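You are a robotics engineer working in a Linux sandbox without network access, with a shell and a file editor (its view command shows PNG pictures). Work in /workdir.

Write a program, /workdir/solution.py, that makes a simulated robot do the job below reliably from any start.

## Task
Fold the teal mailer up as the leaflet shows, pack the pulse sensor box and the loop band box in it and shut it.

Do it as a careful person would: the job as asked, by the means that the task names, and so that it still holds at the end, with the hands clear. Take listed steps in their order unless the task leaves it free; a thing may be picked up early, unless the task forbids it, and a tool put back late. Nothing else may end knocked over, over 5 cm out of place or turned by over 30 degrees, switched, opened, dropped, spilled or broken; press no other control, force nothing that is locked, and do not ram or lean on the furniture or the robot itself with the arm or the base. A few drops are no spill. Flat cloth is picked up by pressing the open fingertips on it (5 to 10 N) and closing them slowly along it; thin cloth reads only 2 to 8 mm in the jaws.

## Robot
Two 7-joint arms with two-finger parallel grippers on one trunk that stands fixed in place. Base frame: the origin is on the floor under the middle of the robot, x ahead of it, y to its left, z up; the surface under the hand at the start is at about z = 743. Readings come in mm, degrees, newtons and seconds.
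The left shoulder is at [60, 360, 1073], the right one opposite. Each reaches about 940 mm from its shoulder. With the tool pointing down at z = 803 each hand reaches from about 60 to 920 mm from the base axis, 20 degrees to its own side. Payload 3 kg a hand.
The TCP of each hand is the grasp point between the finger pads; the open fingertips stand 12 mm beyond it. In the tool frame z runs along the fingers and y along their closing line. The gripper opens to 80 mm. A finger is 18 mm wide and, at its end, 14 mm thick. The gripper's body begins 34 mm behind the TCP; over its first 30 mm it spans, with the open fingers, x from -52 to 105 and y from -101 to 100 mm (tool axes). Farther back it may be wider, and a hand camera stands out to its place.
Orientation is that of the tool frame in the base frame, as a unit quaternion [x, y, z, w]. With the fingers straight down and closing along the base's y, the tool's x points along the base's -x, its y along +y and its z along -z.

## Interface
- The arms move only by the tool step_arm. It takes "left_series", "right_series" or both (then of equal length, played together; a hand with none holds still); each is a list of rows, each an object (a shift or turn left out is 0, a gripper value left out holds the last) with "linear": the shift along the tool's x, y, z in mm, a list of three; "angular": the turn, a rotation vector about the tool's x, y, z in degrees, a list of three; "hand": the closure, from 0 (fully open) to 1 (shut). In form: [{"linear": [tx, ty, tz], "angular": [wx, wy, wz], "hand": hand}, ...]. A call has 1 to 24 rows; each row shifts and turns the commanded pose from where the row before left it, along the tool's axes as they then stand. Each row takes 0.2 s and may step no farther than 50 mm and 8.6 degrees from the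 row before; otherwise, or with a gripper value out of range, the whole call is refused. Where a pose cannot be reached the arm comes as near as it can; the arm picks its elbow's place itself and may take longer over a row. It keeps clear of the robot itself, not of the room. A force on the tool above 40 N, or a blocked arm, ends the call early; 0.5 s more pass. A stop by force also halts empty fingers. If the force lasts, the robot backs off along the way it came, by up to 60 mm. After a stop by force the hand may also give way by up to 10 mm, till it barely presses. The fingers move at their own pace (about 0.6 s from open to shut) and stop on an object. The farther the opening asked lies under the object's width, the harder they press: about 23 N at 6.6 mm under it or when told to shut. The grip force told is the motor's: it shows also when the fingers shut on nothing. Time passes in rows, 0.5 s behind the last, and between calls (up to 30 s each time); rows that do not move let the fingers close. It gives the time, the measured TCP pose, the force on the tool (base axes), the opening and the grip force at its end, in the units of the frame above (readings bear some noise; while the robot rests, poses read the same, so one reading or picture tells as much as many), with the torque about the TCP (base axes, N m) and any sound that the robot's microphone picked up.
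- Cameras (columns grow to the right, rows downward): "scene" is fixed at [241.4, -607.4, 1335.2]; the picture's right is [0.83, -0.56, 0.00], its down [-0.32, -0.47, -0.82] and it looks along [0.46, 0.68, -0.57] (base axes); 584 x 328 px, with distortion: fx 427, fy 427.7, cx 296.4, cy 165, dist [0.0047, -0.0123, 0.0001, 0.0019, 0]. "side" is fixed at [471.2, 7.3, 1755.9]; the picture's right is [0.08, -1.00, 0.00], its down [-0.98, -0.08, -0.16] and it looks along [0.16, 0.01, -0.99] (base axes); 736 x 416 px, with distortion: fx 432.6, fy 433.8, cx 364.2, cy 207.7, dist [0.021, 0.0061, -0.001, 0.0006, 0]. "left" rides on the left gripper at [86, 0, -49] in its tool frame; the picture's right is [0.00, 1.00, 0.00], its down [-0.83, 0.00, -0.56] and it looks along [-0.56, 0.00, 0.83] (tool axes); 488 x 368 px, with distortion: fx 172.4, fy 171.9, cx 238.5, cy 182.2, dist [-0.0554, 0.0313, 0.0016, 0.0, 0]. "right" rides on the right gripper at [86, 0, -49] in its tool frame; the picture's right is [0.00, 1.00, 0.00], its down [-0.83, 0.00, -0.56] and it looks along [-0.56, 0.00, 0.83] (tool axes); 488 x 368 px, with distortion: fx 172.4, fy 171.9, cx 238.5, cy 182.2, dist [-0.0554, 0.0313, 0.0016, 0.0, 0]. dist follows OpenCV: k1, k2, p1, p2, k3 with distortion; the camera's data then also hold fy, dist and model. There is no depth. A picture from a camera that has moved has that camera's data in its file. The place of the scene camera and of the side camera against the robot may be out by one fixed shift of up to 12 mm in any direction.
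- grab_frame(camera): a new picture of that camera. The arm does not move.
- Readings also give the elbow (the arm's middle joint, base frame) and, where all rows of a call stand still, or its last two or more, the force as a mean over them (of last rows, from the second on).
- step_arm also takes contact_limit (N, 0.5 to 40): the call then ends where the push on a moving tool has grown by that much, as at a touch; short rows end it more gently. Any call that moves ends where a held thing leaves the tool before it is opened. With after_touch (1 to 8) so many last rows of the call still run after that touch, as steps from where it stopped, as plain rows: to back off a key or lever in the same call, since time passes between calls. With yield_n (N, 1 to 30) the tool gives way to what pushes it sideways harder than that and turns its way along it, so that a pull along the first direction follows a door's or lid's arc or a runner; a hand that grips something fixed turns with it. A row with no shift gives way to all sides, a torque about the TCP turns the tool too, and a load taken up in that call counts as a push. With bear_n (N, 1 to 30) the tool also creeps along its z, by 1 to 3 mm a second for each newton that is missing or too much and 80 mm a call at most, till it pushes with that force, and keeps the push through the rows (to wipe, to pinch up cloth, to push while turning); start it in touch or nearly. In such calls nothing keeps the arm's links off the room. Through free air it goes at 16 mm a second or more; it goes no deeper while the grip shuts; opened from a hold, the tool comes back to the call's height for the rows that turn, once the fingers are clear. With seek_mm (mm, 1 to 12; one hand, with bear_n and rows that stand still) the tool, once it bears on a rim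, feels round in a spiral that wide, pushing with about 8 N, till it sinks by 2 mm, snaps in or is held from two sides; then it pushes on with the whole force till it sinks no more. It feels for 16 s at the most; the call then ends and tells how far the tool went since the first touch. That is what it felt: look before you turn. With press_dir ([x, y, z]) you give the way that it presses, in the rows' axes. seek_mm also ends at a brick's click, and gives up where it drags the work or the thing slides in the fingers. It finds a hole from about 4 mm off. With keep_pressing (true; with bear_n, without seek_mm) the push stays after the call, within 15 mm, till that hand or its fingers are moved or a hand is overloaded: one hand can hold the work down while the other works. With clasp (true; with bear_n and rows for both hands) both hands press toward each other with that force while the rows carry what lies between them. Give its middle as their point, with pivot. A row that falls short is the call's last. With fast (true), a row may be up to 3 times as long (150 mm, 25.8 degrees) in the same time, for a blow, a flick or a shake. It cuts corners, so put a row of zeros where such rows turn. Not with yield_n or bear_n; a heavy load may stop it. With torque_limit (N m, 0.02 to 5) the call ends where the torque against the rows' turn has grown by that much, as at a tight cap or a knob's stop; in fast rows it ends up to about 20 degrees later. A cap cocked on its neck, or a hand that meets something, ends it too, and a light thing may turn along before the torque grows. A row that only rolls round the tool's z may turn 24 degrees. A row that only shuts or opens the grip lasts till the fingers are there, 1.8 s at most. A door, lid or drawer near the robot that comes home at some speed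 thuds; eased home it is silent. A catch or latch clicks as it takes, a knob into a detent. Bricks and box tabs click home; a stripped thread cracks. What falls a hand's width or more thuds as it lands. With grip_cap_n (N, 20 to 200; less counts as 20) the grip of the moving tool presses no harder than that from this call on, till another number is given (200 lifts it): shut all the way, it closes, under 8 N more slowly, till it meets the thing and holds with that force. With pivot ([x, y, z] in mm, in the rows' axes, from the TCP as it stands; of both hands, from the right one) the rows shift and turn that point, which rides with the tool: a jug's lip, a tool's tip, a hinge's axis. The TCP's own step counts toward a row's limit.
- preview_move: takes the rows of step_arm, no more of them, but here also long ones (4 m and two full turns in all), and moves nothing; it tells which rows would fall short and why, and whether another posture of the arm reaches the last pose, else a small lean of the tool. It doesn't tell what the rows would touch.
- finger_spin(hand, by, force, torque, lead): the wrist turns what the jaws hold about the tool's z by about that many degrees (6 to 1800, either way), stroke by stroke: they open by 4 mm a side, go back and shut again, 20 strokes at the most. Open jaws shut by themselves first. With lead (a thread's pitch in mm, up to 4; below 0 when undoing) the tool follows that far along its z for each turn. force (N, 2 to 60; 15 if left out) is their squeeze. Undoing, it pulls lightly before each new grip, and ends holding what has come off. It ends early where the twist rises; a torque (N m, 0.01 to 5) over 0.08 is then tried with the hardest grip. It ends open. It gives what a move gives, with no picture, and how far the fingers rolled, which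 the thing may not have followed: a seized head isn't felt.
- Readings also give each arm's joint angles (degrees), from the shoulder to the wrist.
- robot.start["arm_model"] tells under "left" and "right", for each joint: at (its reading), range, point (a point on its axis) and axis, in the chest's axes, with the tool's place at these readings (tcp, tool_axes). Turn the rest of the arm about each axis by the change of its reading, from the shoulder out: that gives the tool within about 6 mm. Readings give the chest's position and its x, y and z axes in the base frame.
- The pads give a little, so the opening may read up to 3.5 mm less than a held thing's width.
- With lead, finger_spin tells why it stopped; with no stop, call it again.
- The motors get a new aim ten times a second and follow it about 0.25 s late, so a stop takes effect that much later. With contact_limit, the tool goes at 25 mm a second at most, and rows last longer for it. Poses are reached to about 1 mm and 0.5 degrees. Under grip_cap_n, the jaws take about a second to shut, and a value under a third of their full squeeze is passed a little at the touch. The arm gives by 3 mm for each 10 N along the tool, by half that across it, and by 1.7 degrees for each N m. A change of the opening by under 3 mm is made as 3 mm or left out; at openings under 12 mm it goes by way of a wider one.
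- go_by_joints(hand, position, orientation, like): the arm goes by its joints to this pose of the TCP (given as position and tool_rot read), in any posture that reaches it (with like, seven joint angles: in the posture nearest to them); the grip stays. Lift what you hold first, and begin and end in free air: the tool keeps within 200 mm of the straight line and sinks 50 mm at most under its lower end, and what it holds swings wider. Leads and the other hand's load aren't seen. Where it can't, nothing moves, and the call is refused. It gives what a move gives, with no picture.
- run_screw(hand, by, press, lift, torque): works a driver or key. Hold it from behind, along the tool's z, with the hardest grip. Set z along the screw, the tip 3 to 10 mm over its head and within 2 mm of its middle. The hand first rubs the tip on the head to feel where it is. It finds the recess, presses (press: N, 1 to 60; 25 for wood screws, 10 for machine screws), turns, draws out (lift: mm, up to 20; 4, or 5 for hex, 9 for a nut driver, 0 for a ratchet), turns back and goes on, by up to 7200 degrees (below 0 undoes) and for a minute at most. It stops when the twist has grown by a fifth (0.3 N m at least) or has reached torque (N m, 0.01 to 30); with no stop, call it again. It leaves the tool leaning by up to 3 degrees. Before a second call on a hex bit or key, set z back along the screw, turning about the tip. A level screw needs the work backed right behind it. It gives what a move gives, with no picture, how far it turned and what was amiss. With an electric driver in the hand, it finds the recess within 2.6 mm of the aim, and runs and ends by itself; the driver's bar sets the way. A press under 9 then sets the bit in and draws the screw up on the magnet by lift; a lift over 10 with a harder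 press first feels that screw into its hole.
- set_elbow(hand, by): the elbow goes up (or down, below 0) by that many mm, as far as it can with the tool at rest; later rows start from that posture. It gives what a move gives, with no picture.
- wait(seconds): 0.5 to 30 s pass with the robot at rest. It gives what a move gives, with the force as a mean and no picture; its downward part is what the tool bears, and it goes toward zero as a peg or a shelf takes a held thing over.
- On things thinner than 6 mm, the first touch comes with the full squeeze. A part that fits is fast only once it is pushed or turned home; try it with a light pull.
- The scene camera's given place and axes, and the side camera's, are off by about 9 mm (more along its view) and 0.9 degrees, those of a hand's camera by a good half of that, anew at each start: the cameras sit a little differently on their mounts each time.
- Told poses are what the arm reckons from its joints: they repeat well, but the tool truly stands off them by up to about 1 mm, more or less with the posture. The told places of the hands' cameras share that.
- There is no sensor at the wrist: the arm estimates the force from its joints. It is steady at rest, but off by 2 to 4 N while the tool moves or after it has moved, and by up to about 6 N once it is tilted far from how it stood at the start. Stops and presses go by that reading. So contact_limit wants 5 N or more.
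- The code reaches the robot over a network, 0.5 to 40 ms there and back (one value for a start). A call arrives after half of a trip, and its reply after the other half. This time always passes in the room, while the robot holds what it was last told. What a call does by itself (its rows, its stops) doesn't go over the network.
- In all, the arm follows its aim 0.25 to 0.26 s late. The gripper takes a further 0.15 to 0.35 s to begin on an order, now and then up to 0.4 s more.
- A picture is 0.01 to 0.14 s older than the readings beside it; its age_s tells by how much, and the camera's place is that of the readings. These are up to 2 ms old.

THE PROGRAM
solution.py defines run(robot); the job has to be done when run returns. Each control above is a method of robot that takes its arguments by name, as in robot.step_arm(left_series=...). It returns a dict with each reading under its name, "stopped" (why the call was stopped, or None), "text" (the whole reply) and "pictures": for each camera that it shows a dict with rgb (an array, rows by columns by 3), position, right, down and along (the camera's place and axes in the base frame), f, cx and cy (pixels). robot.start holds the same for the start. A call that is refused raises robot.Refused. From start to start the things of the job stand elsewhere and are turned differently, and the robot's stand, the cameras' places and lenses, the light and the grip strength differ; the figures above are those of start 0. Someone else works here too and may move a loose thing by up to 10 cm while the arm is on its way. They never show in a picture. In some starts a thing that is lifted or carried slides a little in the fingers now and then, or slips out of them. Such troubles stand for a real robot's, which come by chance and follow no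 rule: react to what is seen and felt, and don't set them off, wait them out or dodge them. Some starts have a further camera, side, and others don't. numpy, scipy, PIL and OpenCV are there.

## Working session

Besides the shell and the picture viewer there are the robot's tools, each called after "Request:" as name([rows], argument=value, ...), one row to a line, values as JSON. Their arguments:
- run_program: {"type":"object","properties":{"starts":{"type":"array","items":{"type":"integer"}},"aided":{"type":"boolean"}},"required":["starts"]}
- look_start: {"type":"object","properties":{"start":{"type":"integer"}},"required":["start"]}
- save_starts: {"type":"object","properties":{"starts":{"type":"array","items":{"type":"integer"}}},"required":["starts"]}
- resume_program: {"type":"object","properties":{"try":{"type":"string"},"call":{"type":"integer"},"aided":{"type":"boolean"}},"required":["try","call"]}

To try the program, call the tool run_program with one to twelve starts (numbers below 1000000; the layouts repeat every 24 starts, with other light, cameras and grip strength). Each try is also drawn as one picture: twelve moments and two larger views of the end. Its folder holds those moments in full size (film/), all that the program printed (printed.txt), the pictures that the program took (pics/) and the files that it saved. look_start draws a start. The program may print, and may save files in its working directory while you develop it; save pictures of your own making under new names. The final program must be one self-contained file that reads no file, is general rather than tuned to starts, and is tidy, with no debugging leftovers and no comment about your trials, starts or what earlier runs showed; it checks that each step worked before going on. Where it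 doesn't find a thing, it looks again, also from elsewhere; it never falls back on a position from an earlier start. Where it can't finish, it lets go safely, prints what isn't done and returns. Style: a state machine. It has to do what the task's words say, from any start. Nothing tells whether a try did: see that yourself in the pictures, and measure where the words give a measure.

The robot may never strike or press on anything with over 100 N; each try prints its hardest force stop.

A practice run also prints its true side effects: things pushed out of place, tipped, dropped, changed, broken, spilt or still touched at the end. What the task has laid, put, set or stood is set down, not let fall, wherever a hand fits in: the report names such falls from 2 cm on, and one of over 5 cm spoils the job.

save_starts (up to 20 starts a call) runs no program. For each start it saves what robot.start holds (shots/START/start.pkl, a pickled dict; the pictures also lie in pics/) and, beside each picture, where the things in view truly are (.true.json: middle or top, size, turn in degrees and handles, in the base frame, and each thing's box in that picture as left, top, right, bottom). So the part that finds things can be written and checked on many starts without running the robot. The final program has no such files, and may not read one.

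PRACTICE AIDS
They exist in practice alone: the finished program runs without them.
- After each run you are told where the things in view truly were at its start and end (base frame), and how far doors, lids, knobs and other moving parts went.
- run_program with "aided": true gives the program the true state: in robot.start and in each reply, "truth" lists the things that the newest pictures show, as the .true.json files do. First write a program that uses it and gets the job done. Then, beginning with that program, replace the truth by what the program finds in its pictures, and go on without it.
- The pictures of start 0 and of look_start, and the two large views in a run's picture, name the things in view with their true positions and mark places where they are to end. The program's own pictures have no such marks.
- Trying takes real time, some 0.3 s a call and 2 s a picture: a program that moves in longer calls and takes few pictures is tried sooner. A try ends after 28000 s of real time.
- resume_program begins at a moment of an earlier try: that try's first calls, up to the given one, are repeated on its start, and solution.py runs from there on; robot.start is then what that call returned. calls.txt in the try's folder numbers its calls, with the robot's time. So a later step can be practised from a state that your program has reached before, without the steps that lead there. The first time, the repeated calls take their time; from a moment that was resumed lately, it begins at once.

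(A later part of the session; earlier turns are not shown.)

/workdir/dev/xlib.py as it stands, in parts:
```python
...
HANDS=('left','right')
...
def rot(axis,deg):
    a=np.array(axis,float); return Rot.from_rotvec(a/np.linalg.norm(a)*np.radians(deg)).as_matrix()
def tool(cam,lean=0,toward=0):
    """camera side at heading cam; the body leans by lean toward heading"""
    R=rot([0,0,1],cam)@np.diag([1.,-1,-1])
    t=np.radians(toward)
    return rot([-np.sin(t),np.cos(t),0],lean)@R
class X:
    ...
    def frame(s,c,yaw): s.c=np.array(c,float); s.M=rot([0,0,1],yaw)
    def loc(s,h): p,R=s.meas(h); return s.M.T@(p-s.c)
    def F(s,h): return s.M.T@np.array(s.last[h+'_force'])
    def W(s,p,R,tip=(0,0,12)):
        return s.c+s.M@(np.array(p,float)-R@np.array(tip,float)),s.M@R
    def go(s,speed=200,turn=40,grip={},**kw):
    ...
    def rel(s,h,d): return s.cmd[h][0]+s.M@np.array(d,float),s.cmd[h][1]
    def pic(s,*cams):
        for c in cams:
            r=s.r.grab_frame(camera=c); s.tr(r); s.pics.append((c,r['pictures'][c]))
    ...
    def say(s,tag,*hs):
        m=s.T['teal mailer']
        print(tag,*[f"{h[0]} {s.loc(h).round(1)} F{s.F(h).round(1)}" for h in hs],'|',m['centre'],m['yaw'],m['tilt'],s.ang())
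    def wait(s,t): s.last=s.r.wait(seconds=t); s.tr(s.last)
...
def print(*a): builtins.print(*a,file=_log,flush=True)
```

```bash
cd /workdir && dev/log; d=$(ls -dt runs/* | head -1); ls $d/pics; cat dev/m.py
```

```text
/workdir/runs/017_start83
start r [ 57.9 -76.6  46. ] F[-1.1  1.5 -0.9] | [534.0, 38.0, 755.0] -91.0 2 front wall=66
49.9 0.0 [-0.03, 0.09, 0.14]
80 r [ 58.2 -76.5  45.8] F[-1.4 -0.1 -1. ] | [546.0, 38.0, 760.0] -91.0 3 front wall=66
80.0 0.0 [-0.03, -0.04, 0.15]
up r [ 58.  -88.6  72.8] F[ 1.  -2.1 -2.3] | [529.0, 39.0, 781.0] -91.0 7 front wall=66
034_left.json
034_left.png
035_right.json
035_right.png
036_scene.json
036_scene.png
038_left.json
038_left.png
039_right.json
039_right.png
041_left.json
041_left.png
042_right.json
042_right.png
"""montage: m.py out cols scale files..."""
import cv2,sys,numpy as np,os
out,cols,sc=sys.argv[1],int(sys.argv[2]),float(sys.argv[3])
ims=[]
for f in sys.argv[4:]:
    im=cv2.imread(f)
    if 'left' in f or 'right' in f: im=im[::-1,::-1]
    im=cv2.resize(im,None,fx=sc,fy=sc,interpolation=cv2.INTER_CUBIC if sc>1 else cv2.INTER_AREA)
    cv2.putText(im,os.path.basename(f)[:-4],(4,16),0,0.55,(0,0,255),2)
    ims.append(im)
h=max(i.shape[0] for i in ims);w=max(i.shape[1] for i in ims)
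rows=-(-len(ims)//cols)
M=np.zeros((rows*h,cols*w,3),np.uint8)
for k,i in enumerate(ims): M[k//cols*h:k//cols*h+i.shape[0],k%cols*w:k%cols*w+i.shape[1]]=i
cv2.imwrite(out,M)
```

```bash
cd /workdir && python - <<'EOF'
import cv2,numpy as np
a=cv2.imread('runs/017_start83/pics/034_right.png'); b=cv2.imread('runs/017_start83/pics/042_right.png')
o=np.hstack([cv2.resize(i[130:330,130:350],None,fx=3,fy=3,interpolation=cv2.INTER_CUBIC) for i in (a,b)])
cv2.imwrite('view/a.png',o)
EOF
```

```text
[ WARN:0@0.008] global loadsave.cpp:275 findDecoder imread_('runs/017_start83/pics/034_right.png'): can't open/read file: check file path/integrity
Traceback (most recent call last):
  File "<stdin>", line 3, in <module>
TypeError: 'NoneType' object is not subscriptable
```

View /workdir/view/a.png

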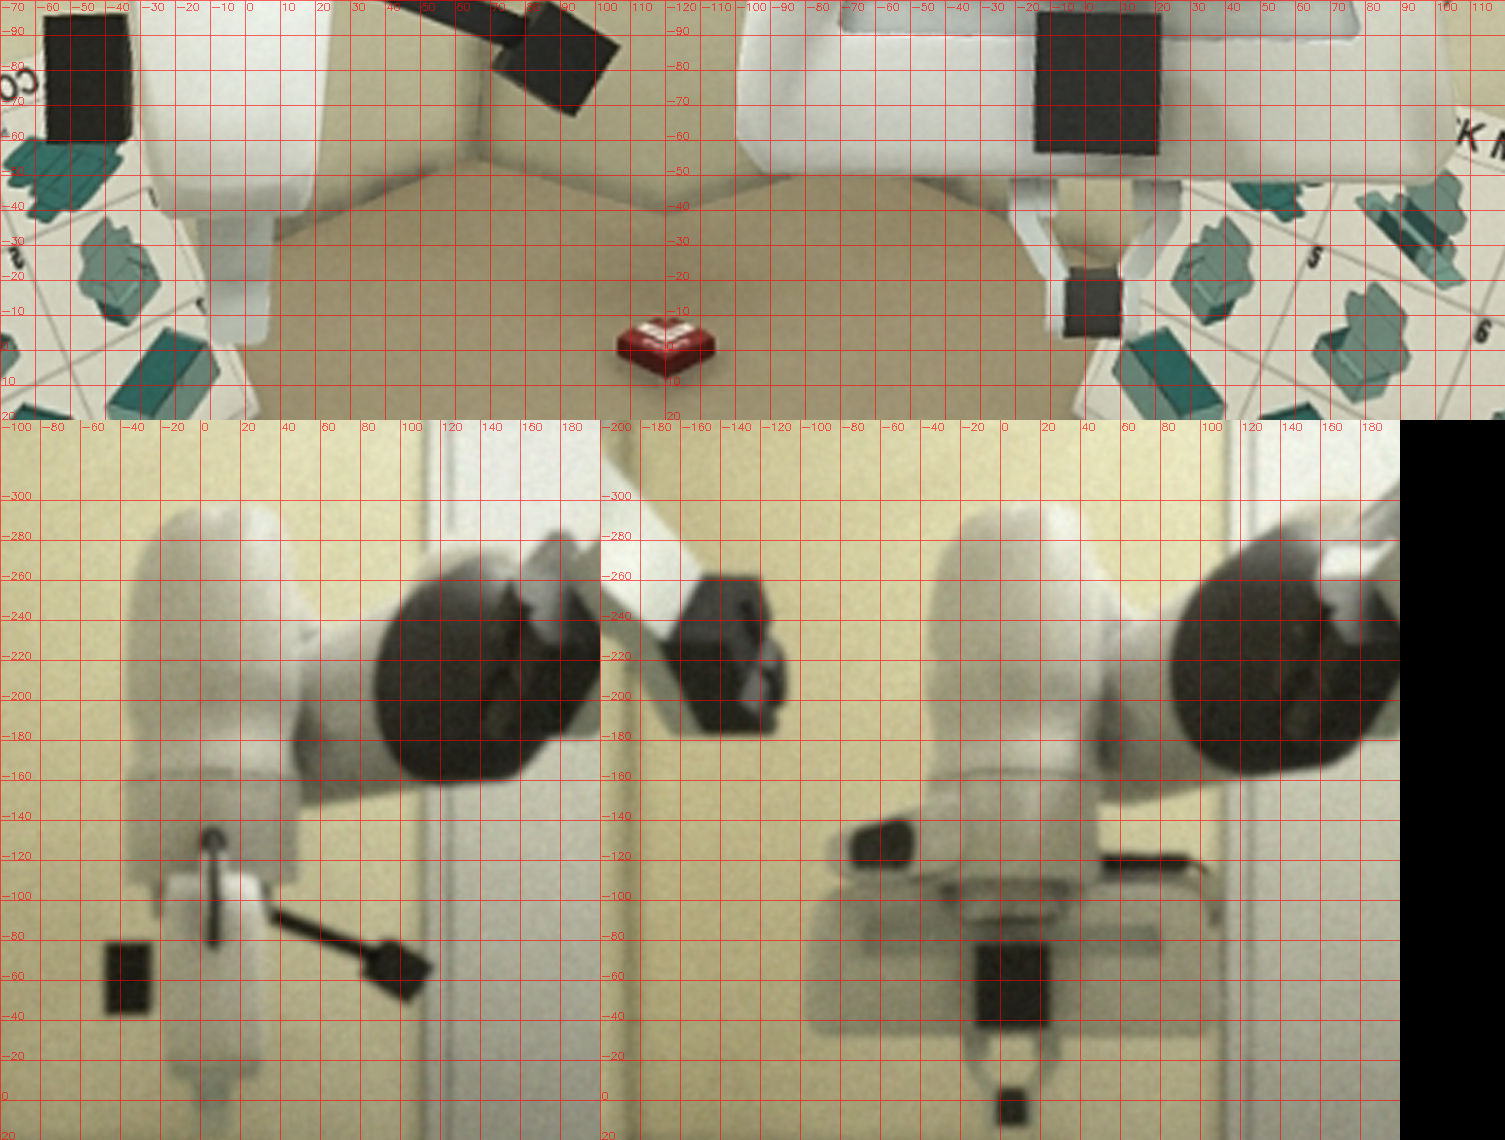

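```bash
cd /workdir && python - <<'EOF'
import cv2,numpy as np
a=cv2.imread('runs/017_start83/pics/035_right.png'); b=cv2.imread('runs/017_start83/pics/042_right.png')
o=np.hstack([cv2.resize(i[150:330,130:350],None,fx=2.5,fy=2.5,interpolation=cv2.INTER_CUBIC) for i in (a,b)])
cv2.imwrite('view/b.png',o)
EOF
```

```text
(no output)
```

View /workdir/view/b.png

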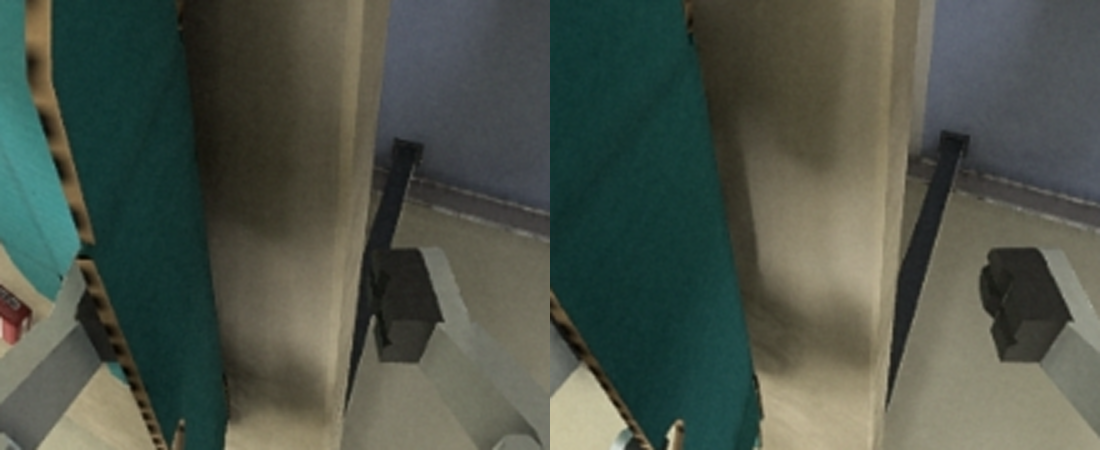

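```bash
cd /workdir
cat > dev/e2.py <<'EOF'

def run(robot):
    x=X(robot); Z=733.3
    m=x.T['teal mailer']; x.frame([516,39,Z],-91)
    x.say('start','right'); print(x.last['right_gripper_width'],x.last['right_grip_force'],x.last['right_wrist_torque'])
    x.pic('right')
    def at(a,r=50,off=0):
        s,c=np.sin(np.radians(a)),np.cos(np.radians(a))
        return x.W([60,-56.4-r*c+off*s,1.5+r*s+off*c],tool(0,min(60,90-a),-90),(0,0,0))
    x.go(left=x.W([-85,0,30],tool(180,20,180)),grip={'left':60})
    x.go(left=x.W([-85,0,-5],tool(180,20,180),(8.7,0,12)),speed=30); x.say('press','left')
    for a in (75,85,100,65,60,50,90,110,40,90,30,125):
        off=23.5 if a>66 else -23.5
        x.go(right=[at(b,50,off*k/4) for k,b in enumerate(np.linspace(65,a,5))][1:],speed=100); x.say(f'to {a}','right')
        x.go(right=[at(b,50,off*k/4) for k,b in enumerate(np.linspace(65,a,5))][::-1][1:],speed=100); x.say('free','left')
EOF
cat dev/xlib.py dev/e2.py > solution.py
```

```text
(no output)
```

Request:
resume_program(try="016_start35", call=38, aided=true)

```text
start 35: the program ran to its end; ended at 125 s after 22 calls; force stops 1, the hardest at 40 N; side effects: member box is still touched; member box front is still touched; picture: runs/018_start35/film.png
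truly, at the start (base frame, mm): teal mailer middle [584.0, 38.0, 735.0], turned -91.0 degrees; pulse sensor box middle [731.0, 289.0, 742.0], turned -118.0 degrees; teal mailer inside top [588.0, 38.0, 736.0], turned -91.0 degrees; loop band box middle [602.0, -280.0, 742.0], turned 21.0 degrees; teal mailer right inner wall middle [581.0, -158.0, 735.0], turned to 0.0 degrees (shut 90.0, open 0.0); teal mailer right wall top middle [582.0, -125.0, 735.0], turned to 0.0 degrees (shut 90.0, open 0.0); teal mailer right back ear middle [668.0, -83.0, 735.0], turned to 0.0 degrees (shut 90.0, open 0.0); teal mailer right outer wall middle [582.0, -91.0, 735.0], turned to -0.0 degrees (shut 90.0, open 0.0); teal mailer right lid wing middle [756.0, -74.0, 735.0], turned to 0.0 degrees (shut 90.0, open 0.0); teal mailer left inner wall middle [586.0, 234.0, 735.0], turned to 0.0 degrees (shut 90.0, open 0.0); teal mailer left front ear middle [500.0, 159.0, 735.0], turned to -0.0 degrees (shut 90.0, open 0.0); teal mailer left wall top middle [586.0, 201.0, 735.0], turned to 0.0 degrees (shut 90.0, open 0.0); teal mailer right front ear middle [497.0, -81.0, 735.0], turned to -0.0 degrees (shut 90.0, open 0.0); teal mailer left outer wall middle [585.0, 167.0, 735.0], turned to -0.0 degrees (shut 90.0, open 0.0); teal mailer back wall middle [671.0, 37.0, 735.0], turned to -0.0 degrees (shut 90.0, open 0.0); teal mailer left back ear middle [671.0, 157.0, 735.0], turned to 0.0 degrees (shut 90.0, open 0.0)
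truly, at the end (base frame, mm): teal mailer middle [582.0, 82.0, 735.0], turned -50.0 degrees; pulse sensor box middle [712.0, 341.0, 742.0], turned -148.0 degrees; teal mailer inside top [585.0, 84.0, 736.0], turned -50.0 degrees; loop band box middle [602.0, -280.0, 742.0], turned 21.0 degrees; teal mailer left outer wall middle [498.0, 180.0, 735.0], turned to 0.1 degrees (shut 90.0, open 0.0); teal mailer front wall middle [525.0, 33.0, 759.0], turned to 52.3 degrees (shut 90.0, open 0.0); teal mailer left front ear middle [447.0, 125.0, 758.0], turned to -0.9 degrees (shut 90.0, open 0.0); teal mailer left wall top middle [476.0, 206.0, 735.0], turned to -0.0 degrees (shut 90.0, open 0.0); teal mailer left back ear middle [569.0, 228.0, 735.0], turned to 1.1 degrees (shut 90.0, open 0.0); teal mailer back wall middle [648.0, 138.0, 735.0], turned to -0.0 degrees (shut 90.0, open 0.0); teal mailer right front ear middle [603.0, -58.0, 758.0], turned to -0.0 degrees (shut 90.0, open 0.0); teal mailer left inner wall middle [455.0, 231.0, 735.0], turned to 0.0 degrees (shut 90.0, open 0.0); teal mailer right outer wall middle [665.0, -17.0, 735.0], turned to 0.0 degrees (shut 90.0, open 0.0); teal mailer left lid wing middle [643.0, 277.0, 735.0], turned to 1.2 degrees (shut 90.0, open 0.0); teal mailer lid middle [713.0, 193.0, 735.0], turned to -0.0 degrees (shut 90.0, open 0.0); teal mailer right wall top middle [687.0, -42.0, 735.0], turned to -0.0 degrees (shut 90.0, open 0.0)
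truly, parts that move: teal mailer right inner wall turns from 90 (shut) to 0 (open) degrees: 0 at the start, 0 to 0 on the way, 0 at the end; teal mailer right wall top turns from 90 (shut) to 0 (open) degrees: 0 at the start, 0 to 0 on the way, -0 at the end; teal mailer right back ear turns from 90 (shut) to 0 (open) degrees: 0 at the start, 0 to 0.1 on the way, 0.1 at the end; teal mailer right outer wall turns from 90 (shut) to 0 (open) degrees: -0 at the start, -0 to 0.2 on the way, 0 at the end; teal mailer right lid wing turns from 90 (shut) to 0 (open) degrees: 0 at the start, 0 to 0.1 on the way, 0.1 at the end; teal mailer left inner wall turns from 90 (shut) to 0 (open) degrees: 0 at the start, 0 to 0 on the way, 0 at the end; teal mailer left front ear turns from 90 (shut) to 0 (open) degrees: -0 at the start, -11 to -0 on the way, -0.9 at the end; teal mailer left wall top turns from 90 (shut) to 0 (open) degrees: 0 at the start, 0 to 0 on the way, -0 at the end
```

```bash
cd /workdir && dev/log
```

```text
/workdir/runs/018_start35
start r [ 58.3 -78.5  48.8] F[ 1.  -1.   0.5] | [516.0, 39.0, 735.0] -91.0 0 front wall=65
49.6 0.1 [0.01, -0.03, 0.11]
press l [-82.2   1.4  17.6] F[-4.6 -6.1 22.5] | [524.0, 31.0, 735.0] -94.0 0 front wall=48 left front ear=-5
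to 75 r [ 60.5 -48.1  51.4] F[-0.3 -2.7 -1. ] | [534.0, 33.0, 740.0] -90.0 3 front wall=50 left front ear=-1 left outer wall=3 left back ear=3
free l [-81.5   4.   17.1] F[-2.9  2.6 19.1] | [533.0, 33.0, 735.0] -91.0 0 front wall=49 left front ear=-4 left back ear=1 left lid wing=1
to 85 r [ 60.9 -40.3  49.6] F[ 2.4 -6.4 -0.2] | [542.0, 36.0, 737.0] -86.0 2 front wall=51 left front ear=-4 left outer wall=2 left back ear=2 left lid wing=1
free l [-81.7   4.9  17.6] F[-3.4  2.6 18.2] | [540.0, 35.0, 735.0] -87.0 0 front wall=49 left front ear=-4 left back ear=1 left lid wing=1
to 100 r [ 61.1 -27.8  43.5] F[ 5.7 -6.2 -1.3] | [550.0, 42.0, 735.0] -81.0 0 front wall=51 left front ear=-6 left back ear=1 left lid wing=1
free l [-81.6   4.9  17.4] F[-3.7  1.3 22.3] | [547.0, 40.0, 735.0] -82.0 0 front wall=48 left front ear=-2 left back ear=1 left lid wing=1
to 65 r [  60.1 -100.2   33.2] F[-0.7  0.5  1.6] | [547.0, 40.0, 735.0] -83.0 0 front wall=30 left front ear=-2 left back ear=1 left lid wing=1
free l [-81.6   5.3  17.4] F[-2.8  3.4 19.3] | [552.0, 43.0, 735.0] -80.0 0 front wall=46 left front ear=-2 left back ear=1 left lid wing=1
to 60 r [  60.1 -102.4   29.6] F[-0.5  1.   0.6] | [552.0, 43.0, 735.0] -80.0 0 front wall=48 left front ear=-2 left back ear=1 left lid wing=1
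free l [-81.7   5.8  17.7] F[-1.6  5.2 20. ] | [556.0, 45.0, 736.0] -77.0 1 front wall=53 left front ear=-6 left back ear=1 left lid wing=1
to 50 r [  60.5 -107.    21. ] F[ 1.5  1.1 -1. ] | [554.0, 44.0, 735.0] -78.0 0 front wall=52 left front ear=-6 left back ear=1 left lid wing=1
free l [-81.6   5.4  17.8] F[-3.4  3.9 20.6] | [556.0, 46.0, 736.0] -77.0 1 front wall=53 left front ear=-6 left back ear=1 left lid wing=1
to 90 r [ 60.2 -35.2  49.6] F[ 1.4 -8.8  6.4] | [572.0, 66.0, 735.0] -61.0 0 front wall=64 left front ear=-11 left back ear=1 left lid wing=1
free l [-81.4   4.7  17.6] F[-2.8  2.6 19.5] | [571.0, 65.0, 735.0] -61.0 0 front wall=57 left front ear=-1 left back ear=1 left lid wing=1
  ! stops so far: 1, the hardest at 40 N | stopped in row 8 (left hand): the force on the tool passed its limit at 40 N (the readings are from after the stop); the commanded pose is now the measured one
ABORT l [-81.7   6.3  18.2] F[0.3 0.8 2.5] r [ 61.3 -32.3  48.9] F[-0.5  1.8 -3.5] | [582.0, 82.0, 735.0] -50.0 0 front wall=52 left back ear=1 left lid wing=1
[-4.7, 35.9, 28.7, 133.8, 20.1, 8.1, -91.5] [13.8, 32.6, 22.7, 123.5, -14.5, 32.8, -42.6]
```

```bash
cd /workdir && cat > dev/e2.py <<'EOF'

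def run(robot):
    x=X(robot)
    m=x.T['teal mailer']; x.frame([*m['centre'][:2],m['foot_top_z'][0]],m['yaw'])
    R={'left':tool(180),'right':tool(0)}; S={'left':-1,'right':1}
    dz={'left':0,'right':0}
    def both(pts,v,**kw): return x.go(**{h:[x.W([S[h]*u,v,w+dz[h]],R[h],(-8.7,0,12)) for u,w in pts] for h in HANDS},**kw)
    both([(155,10)],-85,grip={'left':0,'right':0})
    x.pic('right')
    for h in HANDS:
        f0=x.F(h)[2]
        x.go(**{h:x.rel(h,[0,0,-13])},speed=20); 
        dz[h]=x.loc(h)[2]-12; print(h,dz[h],x.F(h)[2]-f0)
        x.go(**{h:x.rel(h,[0,0,5])},speed=20)
    both([(150,0.4)],-85,speed=20)
    both([(144,0.4)],-85,speed=20); x.say('squeeze','left','right')
    def arc(a,r):
        a=np.radians(a); return 95+r*np.cos(a)+1.1*np.sin(a),1.5+r*np.sin(a)-1.1*np.cos(a)
    a0=0
    for a,r in ((10,48.5),(30,48),(60,48),(90,48),(120,47),(150,42),(170,42)):
        both([arc(b,r) for b in np.linspace(a0,a,5)[1:]],-85,speed=40); a0=a; x.say(f'to {a}','left','right')
    def sweep(a0,a): both([arc(b,40) for b in np.linspace(a0,a,7)[1:]],-85,speed=100)
    for t in (0,3,7,20):
        if t: sweep(70,170); x.wait(t)
        x.say(f'held {t}'); sweep(170,70); x.say('free')
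    both([(115,60),(60,60),(60,35)],-85)
    for d in (0,5,10,20,30):
        both([(95-1.5-17.4+d,35)],-85,speed=60); x.say('out'); both([(60,35)],-85,speed=60); x.say('free')
    both([(60,80),(236,80),(236,10)],0)
    both([(232,0.4)],0,speed=20)
    both([(223,0.4)],0,speed=20); x.say('squeeze','left','right')
    for u,w in ((222.3,10),(220,20),(217,30),(212,40),(205,50),(190,60),(160,70)):
        both([(u,w)],0,speed=40); x.say('side','left','right')
EOF
cat dev/xlib.py dev/e2.py > solution.py
```

```text
(no output)
```

Request:
run_program(starts=[35], aided=true)

```text
start 35: the program ran to its end; ended at 7 s after 9 calls; force stops 1, the hardest at 40 N; side effects: none; picture: runs/019_start35/film.png
truly, at the start (base frame, mm): teal mailer middle [584.0, 38.0, 735.0], turned -91.0 degrees; pulse sensor box middle [731.0, 289.0, 742.0], turned -118.0 degrees; teal mailer inside top [588.0, 38.0, 736.0], turned -91.0 degrees; loop band box middle [602.0, -280.0, 742.0], turned 21.0 degrees; teal mailer right inner wall middle [581.0, -158.0, 735.0], turned to 0.0 degrees (shut 90.0, open 0.0); teal mailer right wall top middle [582.0, -125.0, 735.0], turned to 0.0 degrees (shut 90.0, open 0.0); teal mailer right back ear middle [668.0, -83.0, 735.0], turned to 0.0 degrees (shut 90.0, open 0.0); teal mailer right outer wall middle [582.0, -91.0, 735.0], turned to -0.0 degrees (shut 90.0, open 0.0); teal mailer right lid wing middle [756.0, -74.0, 735.0], turned to 0.0 degrees (shut 90.0, open 0.0); teal mailer left inner wall middle [586.0, 234.0, 735.0], turned to 0.0 degrees (shut 90.0, open 0.0); teal mailer left front ear middle [500.0, 159.0, 735.0], turned to -0.0 degrees (shut 90.0, open 0.0); teal mailer left wall top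 middle [586.0, 201.0, 735.0], turned to 0.0 degrees (shut 90.0, open 0.0); teal mailer right front ear middle [497.0, -81.0, 735.0], turned to -0.0 degrees (shut 90.0, open 0.0); teal mailer left outer wall middle [585.0, 167.0, 735.0], turned to -0.0 degrees (shut 90.0, open 0.0); teal mailer back wall middle [671.0, 37.0, 735.0], turned to -0.0 degrees (shut 90.0, open 0.0); teal mailer left back ear middle [671.0, 157.0, 735.0], turned to 0.0 degrees (shut 90.0, open 0.0)
truly, at the end (base frame, mm): teal mailer middle [584.0, 38.0, 735.0], turned -91.0 degrees; pulse sensor box middle [731.0, 289.0, 742.0], turned -118.0 degrees; teal mailer inside top [588.0, 38.0, 736.0], turned -91.0 degrees; loop band box middle [602.0, -280.0, 742.0], turned 21.0 degrees; teal mailer right front ear middle [497.0, -81.0, 735.0], turned to -0.0 degrees (shut 90.0, open 0.0); teal mailer left front ear middle [500.0, 159.0, 735.0], turned to -0.0 degrees (shut 90.0, open 0.0); teal mailer left wall top middle [586.0, 201.0, 735.0], turned to 0.0 degrees (shut 90.0, open 0.0); teal mailer right wall top middle [582.0, -125.0, 735.0], turned to 0.0 degrees (shut 90.0, open 0.0); teal mailer left inner wall middle [586.0, 234.0, 735.0], turned to 0.0 degrees (shut 90.0, open 0.0); teal mailer left outer wall middle [585.0, 167.0, 735.0], turned to -0.0 degrees (shut 90.0, open 0.0); teal mailer right inner wall middle [581.0, -158.0, 735.0], turned to 0.0 degrees (shut 90.0, open 0.0); teal mailer right outer wall middle [582.0, -91.0, 735.0], turned to -0.0 degrees (shut 90.0, open 0.0); teal mailer front wall middle [497.0, 39.0, 735.0], turned to 0.0 degrees (shut 90.0, open 0.0); teal mailer left back ear middle [671.0, 157.0, 735.0], turned to 0.0 degrees (shut 90.0, open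 0.0); teal mailer right back ear middle [668.0, -83.0, 735.0], turned to 0.0 degrees (shut 90.0, open 0.0); teal mailer back wall middle [671.0, 37.0, 735.0], turned to -0.0 degrees (shut 90.0, open 0.0)
truly, parts that move: teal mailer right inner wall turns from 90 (shut) to 0 (open) degrees: 0 at the start, 0 to 0 on the way, 0 at the end; teal mailer right wall top turns from 90 (shut) to 0 (open) degrees: 0 at the start, 0 to 0 on the way, 0 at the end; teal mailer right back ear turns from 90 (shut) to 0 (open) degrees: 0 at the start, 0 to 0 on the way, 0 at the end; teal mailer right outer wall turns from 90 (shut) to 0 (open) degrees: -0 at the start, -0 to -0 on the way, -0 at the end; teal mailer right lid wing turns from 90 (shut) to 0 (open) degrees: 0 at the start, 0 to 0 on the way, 0 at the end; teal mailer left inner wall turns from 90 (shut) to 0 (open) degrees: 0 at the start, 0 to 0 on the way, 0 at the end; teal mailer left front ear turns from 90 (shut) to 0 (open) degrees: -0 at the start, -0 to -0 on the way, -0 at the end; teal mailer left wall top turns from 90 (shut) to 0 (open) degrees: 0 at the start, 0 to 0 on the way, 0 at the end
```

```bash
cd /workdir && dev/log
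```

```text
/workdir/runs/019_start35
left 0.7999999999999545 6.5
  ! stops so far: 1, the hardest at 40 N | stopped in row 4 (right hand): the force on the tool passed its limit at 40 N (the readings are from after the stop); the commanded pose is now the measured one
ABORT l [-163.7  -85.1   14.5] F[-0.1 -0.1  0.5] r [163.4 -84.7  13. ] F[ 0.  -1.5 -2.6] | [584.0, 38.0, 735.0] -91.0 0 
[9.6, 28.4, 7.1, 139.8, -15.8, 12.4, -59.6] [11.3, 31.7, 13.2, 134.0, -24.9, 16.3, -42.4]
```

```bash
cd /workdir && python - <<'EOF'
s=open('dev/e2.py').read()
s=s.replace("x.go(**{h:x.rel(h,[0,0,-13])},speed=20); ","x.go(**{h:x.rel(h,[0,0,-7])},speed=20); x.go(**{h:x.rel(h,[0,0,-5])},speed=4); ")
open('dev/e2.py','w').write(s)
EOF
cat dev/xlib.py dev/e2.py > solution.py
```

```text
(no output)
```

Request:
run_program(starts=[35], aided=true)

```text
start 35: the program ran to its end; ended at 89 s after 48 calls; force stops 0; side effects: none; picture: runs/020_start35/film.png
truly, at the start (base frame, mm): teal mailer middle [584.0, 38.0, 735.0], turned -91.0 degrees; pulse sensor box middle [731.0, 289.0, 742.0], turned -118.0 degrees; teal mailer inside top [588.0, 38.0, 736.0], turned -91.0 degrees; loop band box middle [602.0, -280.0, 742.0], turned 21.0 degrees; teal mailer right inner wall middle [581.0, -158.0, 735.0], turned to 0.0 degrees (shut 90.0, open 0.0); teal mailer right wall top middle [582.0, -125.0, 735.0], turned to 0.0 degrees (shut 90.0, open 0.0); teal mailer right back ear middle [668.0, -83.0, 735.0], turned to 0.0 degrees (shut 90.0, open 0.0); teal mailer right outer wall middle [582.0, -91.0, 735.0], turned to -0.0 degrees (shut 90.0, open 0.0); teal mailer right lid wing middle [756.0, -74.0, 735.0], turned to 0.0 degrees (shut 90.0,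 open 0.0); teal mailer left inner wall middle [586.0, 234.0, 735.0], turned to 0.0 degrees (shut 90.0, open 0.0); teal mailer left front ear middle [500.0, 159.0, 735.0], turned to -0.0 degrees (shut 90.0, open 0.0); teal mailer left wall top middle [586.0, 201.0, 735.0], turned to 0.0 degrees (shut 90.0, open 0.0); teal mailer right front ear middle [497.0, -81.0, 735.0], turned to -0.0 degrees (shut 90.0, open 0.0); teal mailer left outer wall middle [585.0, 167.0, 735.0], turned to -0.0 degrees (shut 90.0, open 0.0); teal mailer back wall middle [671.0, 37.0, 735.0], turned to -0.0 degrees (shut 90.0, open 0.0); teal mailer left back ear middle [671.0, 157.0, 735.0], turned to 0.0 degrees (shut 90.0, open 0.0)
truly, at the end (base frame, mm): teal mailer middle [584.0, 39.0, 735.0], turned -91.0 degrees; pulse sensor box middle [731.0, 289.0, 742.0], turned -118.0 degrees; teal mailer inside top [588.0, 39.0, 736.0], turned -91.0 degrees; loop band box middle [602.0, -280.0, 742.0], turned 21.0 degrees; teal mailer right wall top middle [582.0, -124.0, 735.0], turned to 1.3 degrees (shut 90.0, open 0.0); teal mailer left wall top middle [587.0, 202.0, 735.0], turned to 1.2 degrees (shut 90.0, open 0.0); teal mailer right inner wall middle [582.0, -157.0, 737.0], turned to 1.2 degrees (shut 90.0, open 0.0); teal mailer left inner wall middle [587.0, 235.0, 737.0], turned to 1.3 degrees (shut 90.0, open 0.0); teal mailer right outer wall middle [583.0, -90.0, 735.0], turned to 0.6 degrees (shut 90.0, open 0.0); teal mailer left outer wall middle [586.0, 168.0, 735.0], turned to 0.3 degrees (shut 90.0, open 0.0); teal mailer right front ear middle [497.0, -80.0, 735.0], turned to 0.7 degrees (shut 90.0, open 0.0); teal mailer left front ear middle [501.0, 160.0, 735.0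], turned to 0.6 degrees (shut 90.0, open 0.0); teal mailer left back ear middle [672.0, 157.0, 735.0], turned to 0.0 degrees (shut 90.0, open 0.0); teal mailer right back ear middle [668.0, -82.0, 735.0], turned to 0.0 degrees (shut 90.0, open 0.0); teal mailer left lid wing middle [759.0, 146.0, 735.0], turned to 0.0 degrees (shut 90.0, open 0.0); teal mailer right lid wing middle [756.0, -73.0, 735.0], turned to 0.0 degrees (shut 90.0, open 0.0)
truly, parts that move: teal mailer right inner wall turns from 90 (shut) to 0 (open) degrees: 0 at the start, 0 to 1.2 on the way, 1.2 at the end; teal mailer right wall top turns from 90 (shut) to 0 (open) degrees: 0 at the start, 0 to 1.3 on the way, 1.3 at the end; teal mailer right back ear turns from 90 (shut) to 0 (open) degrees: 0 at the start, 0 to 0 on the way, 0 at the end; teal mailer right outer wall turns from 90 (shut) to 0 (open) degrees: -0 at the start, -0 to 0.6 on the way, 0.6 at the end; teal mailer right lid wing turns from 90 (shut) to 0 (open) degrees: 0 at the start, 0 to 0 on the way, 0 at the end; teal mailer left inner wall turns from 90 (shut) to 0 (open) degrees: 0 at the start, 0 to 1.3 on the way, 1.3 at the end; teal mailer left front ear turns from 90 (shut) to 0 (open) degrees: -0 at the start, -0 to 0.6 on the way, 0.6 at the end; teal mailer left wall top turns from 90 (shut) to 0 (open) degrees: 0 at the start, 0 to 1.2 on the way, 1.2 at the end
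```

```bash
cd /workdir && dev/log | sed 's/left /l/g;s/right /r/g;s/front ear/E/g;s/ wall//g;s/wall //g'
```

```text
/workdir/runs/020_start35
l1.1000000000000227 5.3
r0.5 5.1
squeeze l [-156.4  -85.4   13.8] F[-9.4 -0.9  1.9] r [155.6 -84.7  13. ] F[ 9.9 -1.6  0.7] | [584.0, 39.0, 735.0] -91.0 0 
to 10 l [-151.7  -85.4   21.9] F[-1.3 -0.4  0.4] r [150.8 -85.   21.1] F[1.3 0.6 0.5] | [584.0, 39.0, 735.0] -91.0 0 
to 30 l [-146.1  -85.4   37.4] F[-1.6 -0.3  0.8] r [145.7 -85.1  36.9] F[-0.4 -0.9 -1.8] | [584.0, 39.0, 735.0] -91.0 0 
to 60 l [-129.   -85.    55.9] F[-0.1 -0.8  0.5] r [128.6 -85.   55. ] F[-2.3  0.1 -1.6] | [584.0, 39.0, 735.0] -91.0 0 
to 90 l [-105.6  -85.6   63. ] F[ 0.3 -0.2  0.5] r [104.2 -84.9  62. ] F[ 2.4 -1.  -2.2] | [584.0, 39.0, 735.0] -91.0 0 
to 120 l [-81.4 -85.3  55.8] F[-1.7 -0.   0.6] r [ 80.6 -85.1  55.5] F[ 0.6  0.1 -2.2] | [584.0, 39.0, 735.0] -91.0 0 
to 150 l [-68.4 -85.5  36.4] F[-1.4 -1.3  0.5] r [ 67.2 -85.1  36.3] F[-0.4  1.6 -0.7] | [584.0, 39.0, 735.0] -91.0 0 
to 170 l [-62.6 -84.7  23. ] F[-0.8 -0.3  2.4] r [ 62.  -85.1  22.3] F[-0.7 -1.4  0.3] | [584.0, 39.0, 735.0] -91.0 0 
held 0 | [584.0, 39.0, 735.0] -91.0 0 
free | [584.0, 39.0, 735.0] -91.0 0 
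held 3 | [584.0, 39.0, 735.0] -91.0 0 
free | [584.0, 39.0, 735.0] -91.0 0 
held 7 | [584.0, 39.0, 735.0] -91.0 0 
free | [584.0, 39.0, 735.0] -91.0 0 
held 20 | [584.0, 39.0, 735.0] -91.0 0 
free | [584.0, 39.0, 735.0] -91.0 0 
out | [584.0, 39.0, 735.0] -91.0 0 
free | [584.0, 39.0, 735.0] -91.0 0 
out | [584.0, 39.0, 735.0] -91.0 0 
free | [584.0, 39.0, 735.0] -91.0 0 
out | [584.0, 39.0, 735.0] -91.0 0 
free | [584.0, 39.0, 735.0] -91.0 0 
out | [584.0, 39.0, 735.0] -91.0 0 
free | [584.0, 39.0, 735.0] -91.0 0 
out | [584.0, 39.0, 735.0] -91.0 0 
free | [584.0, 39.0, 735.0] -91.0 0 
squeeze l [-234.    -0.3   13.6] F[-5.9 -0.5  1.9] r [233.4   0.1  12.9] F[3.3 1.1 1.7] | [584.0, 38.0, 735.0] -91.0 0 
side l [-230.7   -0.4   23.1] F[-0.1 -0.9  1. ] r [231.   -0.1  22. ] F[-0.2  0.3 -2.3] | [584.0, 39.0, 735.0] -91.0 0 rinner=1 rtop=1 linner=1 ltop=1
side l [-229.4    0.3   33.4] F[ 0.1 -0.7  1.9] r [228.4  -0.2  32.1] F[ 0.6 -2.4 -2. ] | [584.0, 39.0, 735.0] -91.0 0 rinner=1 rtop=1 linner=1 ltop=1
side l [-226.1   -0.2   43.6] F[-0.6 -1.   0.2] r [225.   -0.4  42.8] F[-0.3  0.2 -0.6] | [584.0, 39.0, 735.0] -91.0 0 rinner=1 rtop=1 linner=1 ltop=1
side l [-220.9    0.2   53.4] F[-0.4 -1.1 -0.3] r [220.9   0.2  52.3] F[-0.2  0.3 -1.6] | [584.0, 39.0, 735.0] -91.0 0 rinner=1 rtop=1 linner=1 ltop=1
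side l [-214.3   -0.2   63.6] F[-0.1 -0.8  0.9] r [213.3   0.1  62.7] F[ 0.5 -1.6 -1.1] | [584.0, 39.0, 735.0] -91.0 0 rinner=1 rtop=1 linner=1 ltop=1
side l [-199.4   -0.1   73.5] F[ 0.  -0.8  0.4] r [198.2  -0.3  73. ] F[-0.7 -0.1  0.5] | [584.0, 39.0, 735.0] -91.0 0 rinner=1 rtop=1 linner=1 ltop=1
side l [-169.5   -0.6   83.2] F[-0.6 -0.8  1.3] r [168.4  -0.5  82. ] F[ 0.1 -0.4 -0.5] | [584.0, 39.0, 735.0] -91.0 0 rinner=1 rtop=1 linner=1 ltop=1
```

```bash
cd /workdir && cat > dev/log <<'EOF'
#!/bin/bash
for d in $(ls -dt /workdir/runs/* | head -${1:-1}); do echo $d; sed 's/left /l/g;s/right /r/g;s/front ear/E/g;s/back ear/B/g;s/ wall//g;s/wall //g;s/lid wing/W/g;s/  */ /g;s/\.0\b//g' $d/log.txt; done
EOF
cat > dev/e2.py <<'EOF'

def run(robot):
    x=X(robot)
    def fr():
        m=x.T['teal mailer']; x.frame([*m['centre'][:2],733.0],m['yaw'])
    fr()
    S={'left':-1,'right':1}; dz={'left':1.1,'right':0.5}
    def both(pts,v,**kw): return x.go(**{h:[x.W([S[h]*u,v,w+dz[h]],R[h],tip[h]) for u,w in pts] for h in HANDS},**kw)
    def lift(edge,L,v,speed,sq):
        both([(edge+6,3)],v); both([(edge+4,w0)],v,speed=5)
        both([(edge-sq,w0)],v,speed=10); x.say('squeeze','left','right')
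        for w in ((1,2,4,8,16) if speed<20 else (16,)):
            both([(edge-sq-w*w/2/L,w0+w)],v,speed=speed); x.say(f'up {w}','left','right')
        both([(edge+10,30)],v)
    R={'left':tool(180,3,180),'right':tool(0,3,0)}; tip={h:(-8.5,0,12) for h in HANDS}; w0=0.8
    both([(155,10)],-85,grip={'left':0,'right':0})
    x.pic('right')
    lift(147,51,-85,4,1.5)
    lift(225,127,0,4,2)
    R={'left':tool(-90,3,180),'right':tool(-90,3,0)}; tip={'left':(0,40,12),'right':(0,-40,12)}; w0=0.6
    both([(235,30)],0,grip={'left':80,'right':80})
    lift(225,127,0,4,2.5)
    both([(235,30)],-85)
    R={'left':tool(180,20,180),'right':tool(0,20,0)}; tip={h:(8.5,0,12) for h in HANDS}
    both([(130,30)],0); both([(130,6)],0); both([(130,1)],0,speed=5); x.say('press','left','right')
    both([(130,1)],-30,speed=30); x.say('drag','left','right')
    both([(130,30)],-30)
EOF
cat dev/xlib.py dev/e2.py > solution.py
```

```text
(no output)
```

Request:
run_program(starts=[35], aided=true)

```text
start 35: the program ran to its end; ended at 48 s after 36 calls; force stops 0; side effects: none; picture: runs/021_start35/film.png
truly, at the start (base frame, mm): teal mailer middle [584.0, 38.0, 735.0], turned -91.0 degrees; pulse sensor box middle [731.0, 289.0, 742.0], turned -118.0 degrees; teal mailer inside top [588.0, 38.0, 736.0], turned -91.0 degrees; loop band box middle [602.0, -280.0, 742.0], turned 21.0 degrees; teal mailer right inner wall middle [581.0, -158.0, 735.0], turned to 0.0 degrees (shut 90.0, open 0.0); teal mailer right wall top middle [582.0, -125.0, 735.0], turned to 0.0 degrees (shut 90.0, open 0.0); teal mailer right back ear middle [668.0, -83.0, 735.0], turned to 0.0 degrees (shut 90.0, open 0.0); teal mailer right outer wall middle [582.0, -91.0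, 735.0], turned to -0.0 degrees (shut 90.0, open 0.0); teal mailer right lid wing middle [756.0, -74.0, 735.0], turned to 0.0 degrees (shut 90.0, open 0.0); teal mailer left inner wall middle [586.0, 234.0, 735.0], turned to 0.0 degrees (shut 90.0, open 0.0); teal mailer left front ear middle [500.0, 159.0, 735.0], turned to -0.0 degrees (shut 90.0, open 0.0); teal mailer left wall top middle [586.0, 201.0, 735.0], turned to 0.0 degrees (shut 90.0, open 0.0); teal mailer right front ear middle [497.0, -81.0, 735.0], turned to -0.0 degrees (shut 90.0, open 0.0); teal mailer left outer wall middle [585.0, 167.0, 735.0], turned to -0.0 degrees (shut 90.0, open 0.0); teal mailer back wall middle [671.0, 37.0, 735.0], turned to -0.0 degrees (shut 90.0, open 0.0); teal mailer left back ear middle [671.0, 157.0, 735.0], turned to 0.0 degrees (shut 90.0, open 0.0)
truly, at the end (base frame, mm): teal mailer middle [560.0, 39.0, 735.0], turned -91.0 degrees; pulse sensor box middle [731.0, 289.0, 742.0], turned -118.0 degrees; teal mailer inside top [564.0, 39.0, 736.0], turned -91.0 degrees; loop band box middle [602.0, -280.0, 742.0], turned 21.0 degrees; teal mailer left outer wall middle [562.0, 168.0, 735.0], turned to -0.0 degrees (shut 90.0, open 0.0); teal mailer right outer wall middle [558.0, -90.0, 735.0], turned to -0.0 degrees (shut 90.0, open 0.0); teal mailer left wall top middle [562.0, 202.0, 735.0], turned to 0.7 degrees (shut 90.0, open 0.0); teal mailer right wall top middle [557.0, -124.0, 735.0], turned to 0.7 degrees (shut 90.0, open 0.0); teal mailer left inner wall middle [563.0, 235.0, 736.0], turned to 0.8 degrees (shut 90.0, open 0.0); teal mailer right inner wall middle [557.0, -157.0, 736.0], turned to 0.8 degrees (shut 90.0, open 0.0); teal mailer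 right front ear middle [472.0, -80.0, 735.0], turned to 1.3 degrees (shut 90.0, open 0.0); teal mailer left front ear middle [476.0, 160.0, 735.0], turned to 1.2 degrees (shut 90.0, open 0.0); teal mailer left back ear middle [647.0, 157.0, 735.0], turned to 0.0 degrees (shut 90.0, open 0.0); teal mailer right back ear middle [644.0, -82.0, 735.0], turned to 0.1 degrees (shut 90.0, open 0.0); teal mailer front wall middle [473.0, 40.0, 735.0], turned to 0.0 degrees (shut 90.0, open 0.0); teal mailer back wall middle [647.0, 37.0, 735.0], turned to -0.0 degrees (shut 90.0, open 0.0)
truly, parts that move: teal mailer right inner wall turns from 90 (shut) to 0 (open) degrees: 0 at the start, 0 to 3.4 on the way, 0.8 at the end; teal mailer right wall top turns from 90 (shut) to 0 (open) degrees: 0 at the start, 0 to 3.8 on the way, 0.7 at the end; teal mailer right back ear turns from 90 (shut) to 0 (open) degrees: 0 at the start, 0 to 0.1 on the way, 0.1 at the end; teal mailer right outer wall turns from 90 (shut) to 0 (open) degrees: -0 at the start, -0 to 4.6 on the way, -0 at the end; teal mailer right lid wing turns from 90 (shut) to 0 (open) degrees: 0 at the start, 0 to 0 on the way, 0 at the end; teal mailer left inner wall turns from 90 (shut) to 0 (open) degrees: 0 at the start, 0 to 3.5 on the way, 0.8 at the end; teal mailer left front ear turns from 90 (shut) to 0 (open) degrees: -0 at the start, -0 to 2.1 on the way, 1.2 at the end; teal mailer left wall top turns from 90 (shut) to 0 (open) degrees: 0 at the start, 0 to 3.9 on the way, 0.7 at the end
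```

```bash
cd /workdir && dev/log
```

```text
/workdir/runs/021_start35
squeeze l [-157. -84.9 13.5] F[-4.7 0.2 2.1] r [156. -85.2 12.9] F[5.3 0.1 0.5] | [584, 39, 735] -91 0 
up 1 l [-156.6 -85.4 14.1] F[-4.1 0.6 1.1] r [156.4 -85.3 13.4] F[ 2.2 0.1 -1.3] | [583, 38, 735] -91 0 
up 2 l [-157.2 -85.2 14.8] F[-4.7 0. 1.7] r [155.9 -84.7 14. ] F[ 2.1 0. -2.1] | [584, 39, 735] -91 0 lE=1 rE=1
up 4 l [-156.7 -84.9 17. ] F[-4.2 -0.5 1.8] r [156.1 -85.1 16.5] F[ 3.1 2. -1.8] | [584, 39, 735] -91 0 lE=2 rE=2
up 8 l [-155.1 -85.2 21. ] F[0.2 0.2 0.6] r [153.8 -85.3 21. ] F[ 0.3 0.2 -3.6] | [584, 39, 735] -91 0 lE=1 rE=1
up 16 l [-153.7 -85.2 28.8] F[-0.8 0.6 0.9] r [152.2 -85.3 28.8] F[ 0.5 0.1 -1.7] | [584, 39, 735] -91 0 lE=1 rE=1
squeeze l [-235.1 -0.5 13.3] F[-3.2 -0.7 2. ] r [233.4 -0. 12.9] F[ 3.3 -0.5 -0.7] | [584, 39, 735] -91 0 lE=1 rE=1
up 1 l [-235.1 -0.5 14.2] F[-3.2 -0.6 1.7] r [233.2 -0.3 13.5] F[ 3. -0.8 -1.4] | [584, 39, 735] -91 0 lE=1 rE=1
up 2 l [-235.2 -0.2 15.2] F[-3.5 -0.8 1.7] r [233. -0.6 14.2] F[ 3.1 -1.3 -1.1] | [583, 39, 735] -91 0 lE=1 rE=1
up 4 l [-234.4 -0.3 16.8] F[-4.9 -0.7 0.5] r [234. -0.4 16.1] F[ 3.1 -0.1 -0.9] | [584, 38, 735] -91 0 router=1 lE=1 rE=1 louter=1
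up 8 l [-232.5 0.1 21.8] F[-0.2 -1.3 1.1] r [231.9 -0.6 21. ] F[-1. -1.2 -0.1] | [584, 39, 735] -91 0 lE=1 rE=1
up 16 l [-232. -0.2 29.3] F[0. 0. 1.1] r [231.4 -0.6 29. ] F[-1.9 0.2 -0.5] | [584, 39, 735] -91 0 lE=1 rE=1
squeeze l [-185.5 -0.6 15.9] F[-4.5 -0.8 0.8] r [184.8 -0.3 15. ] F[ 3.9 -0.2 -2.3] | [583, 38, 735] -91 0 lE=1 rE=1
up 1 l [-185.4 -0.3 16.6] F[-4.5 -0.8 0.4] r [185. -0.3 15.7] F[ 4.3 -0. -1.8] | [583, 38, 735] -91 0 router=1 lE=1 rE=1 louter=1
up 2 l [-185.4 -0.9 17.3] F[-4.4 -0.4 0.5] r [185.2 -0.7 16.7] F[ 3.7 0.5 -3.1] | [583, 38, 735] -91 0 router=1 lE=1 rE=1 louter=2
up 4 l [-185.6 -0.7 19.2] F[-3.2 0.2 0.2] r [184.9 -0.1 18.8] F[ 4.7 -1.1 -1.4] | [583, 38, 735] -91 0 router=2 lE=1 rE=1 louter=2
up 8 l [-185.3 -0.4 23.5] F[-3. -0.1 0.3] r [184.2 -0.1 23.5] F[ 4.4 -1.5 -2.4] | [583, 39, 735] -91 0 rinner=2 rtop=2 router=3 linner=2 lE=1 ltop=2 rE=1 louter=3
up 16 l [-184.5 -0. 31.6] F[-3.5 0.3 1.3] r [183.6 0.7 31.2] F[ 3.1 -0.7 -1.5] | [584, 39, 735] -91 0 rinner=3 rtop=4 router=5 linner=4 lE=1 ltop=4 rE=1 louter=5
press l [-126.5 0.2 18. ] F[-0.9 -0.7 3.5] r [125.1 -0. 17.5] F[-1.3 -4.3 5. ] | [584, 38, 735] -91 0 lE=1 rE=1
drag l [-126.9 -29.9 17.6] F[-1.4 2.3 2.6] r [126.1 -28.8 17.6] F[1.5 1.3 3.5] | [561, 39, 735] -91 0 lE=1 rE=1
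```

```bash
cd /workdir
cat > dev/e2.py <<'EOF'

def run(robot):
    x=X(robot)
    def fr():
        m=x.T['teal mailer']; x.frame([*m['centre'][:2],733.0],m['yaw'])
    fr()
    RL=tool(180,35,180); R=tool(0,3,-90); tip=(0,40,12)
    hold=lambda w,v=0,a=0: x.W([-170,v,w],rot([0,0,1],a)@RL,(8.5,0,12))
    P=lambda v,w: x.W([-30,v,w+.5],R,tip)
    x.go(left=hold(30),right=P(-123,30))
    x.pic('right')
    x.go(left=hold(7),right=P(-123,4),speed=50)
    x.go(left=hold(1),speed=5); x.say('press','left')
    x.go(left=hold(1,20),speed=30); x.say('drag','left')
    x.go(left=hold(1,20,5),turn=10); x.say('turn','left')
    x.go(left=hold(1,20,0),turn=10); x.say('turn','left')
    x.go(left=hold(7,20)); fr()
    x.go(left=hold(7),right=P(-123,4),speed=50)
    x.go(left=hold(-2),right=P(-121,.6),speed=5); x.say('press','left')
    def arc(a,r):
        a=np.radians(a); return P(-56.4-r*np.cos(a)-1.5*np.sin(a),.6+r*np.sin(a))
    x.go(right=arc(0,58.5),speed=10); x.say('squeeze','right')
    a0,r0=0,58.5
    for a,r,sp in ((10,58.5,10),(30,58,20),(60,56,40),(90,52,40),(120,48,40),(147,45,40)):
        x.go(right=[arc(*b) for b in np.linspace((a0,r0),(a,r),5)[1:]],speed=sp); a0,r0=a,r; x.say(f'to {a}','left','right')
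    def sweep(a0,a,r0,r1): x.go(right=[arc(*b) for b in np.linspace((a0,r0),(a,r1),7)[1:]],speed=100)
    for t in (0,3,7,20):
        if t: sweep(65,147,54,45); x.wait(t)
        x.say(f'held {t}','right'); sweep(147,65,45,54); x.say('free')
    for d in (85,80,70,60,45):
        x.go(right=P(-56.4+1.5-80-(61 if d>90 else 37/np.sin(np.radians(d)))*np.cos(np.radians(d)),34),speed=60); x.say(f'out {d}','right'); x.go(right=P(-105,34),speed=60); x.say('free')
    x.wait(20); x.say('later')
EOF
cat dev/xlib.py dev/e2.py > solution.py
```

```text
(no output)
```

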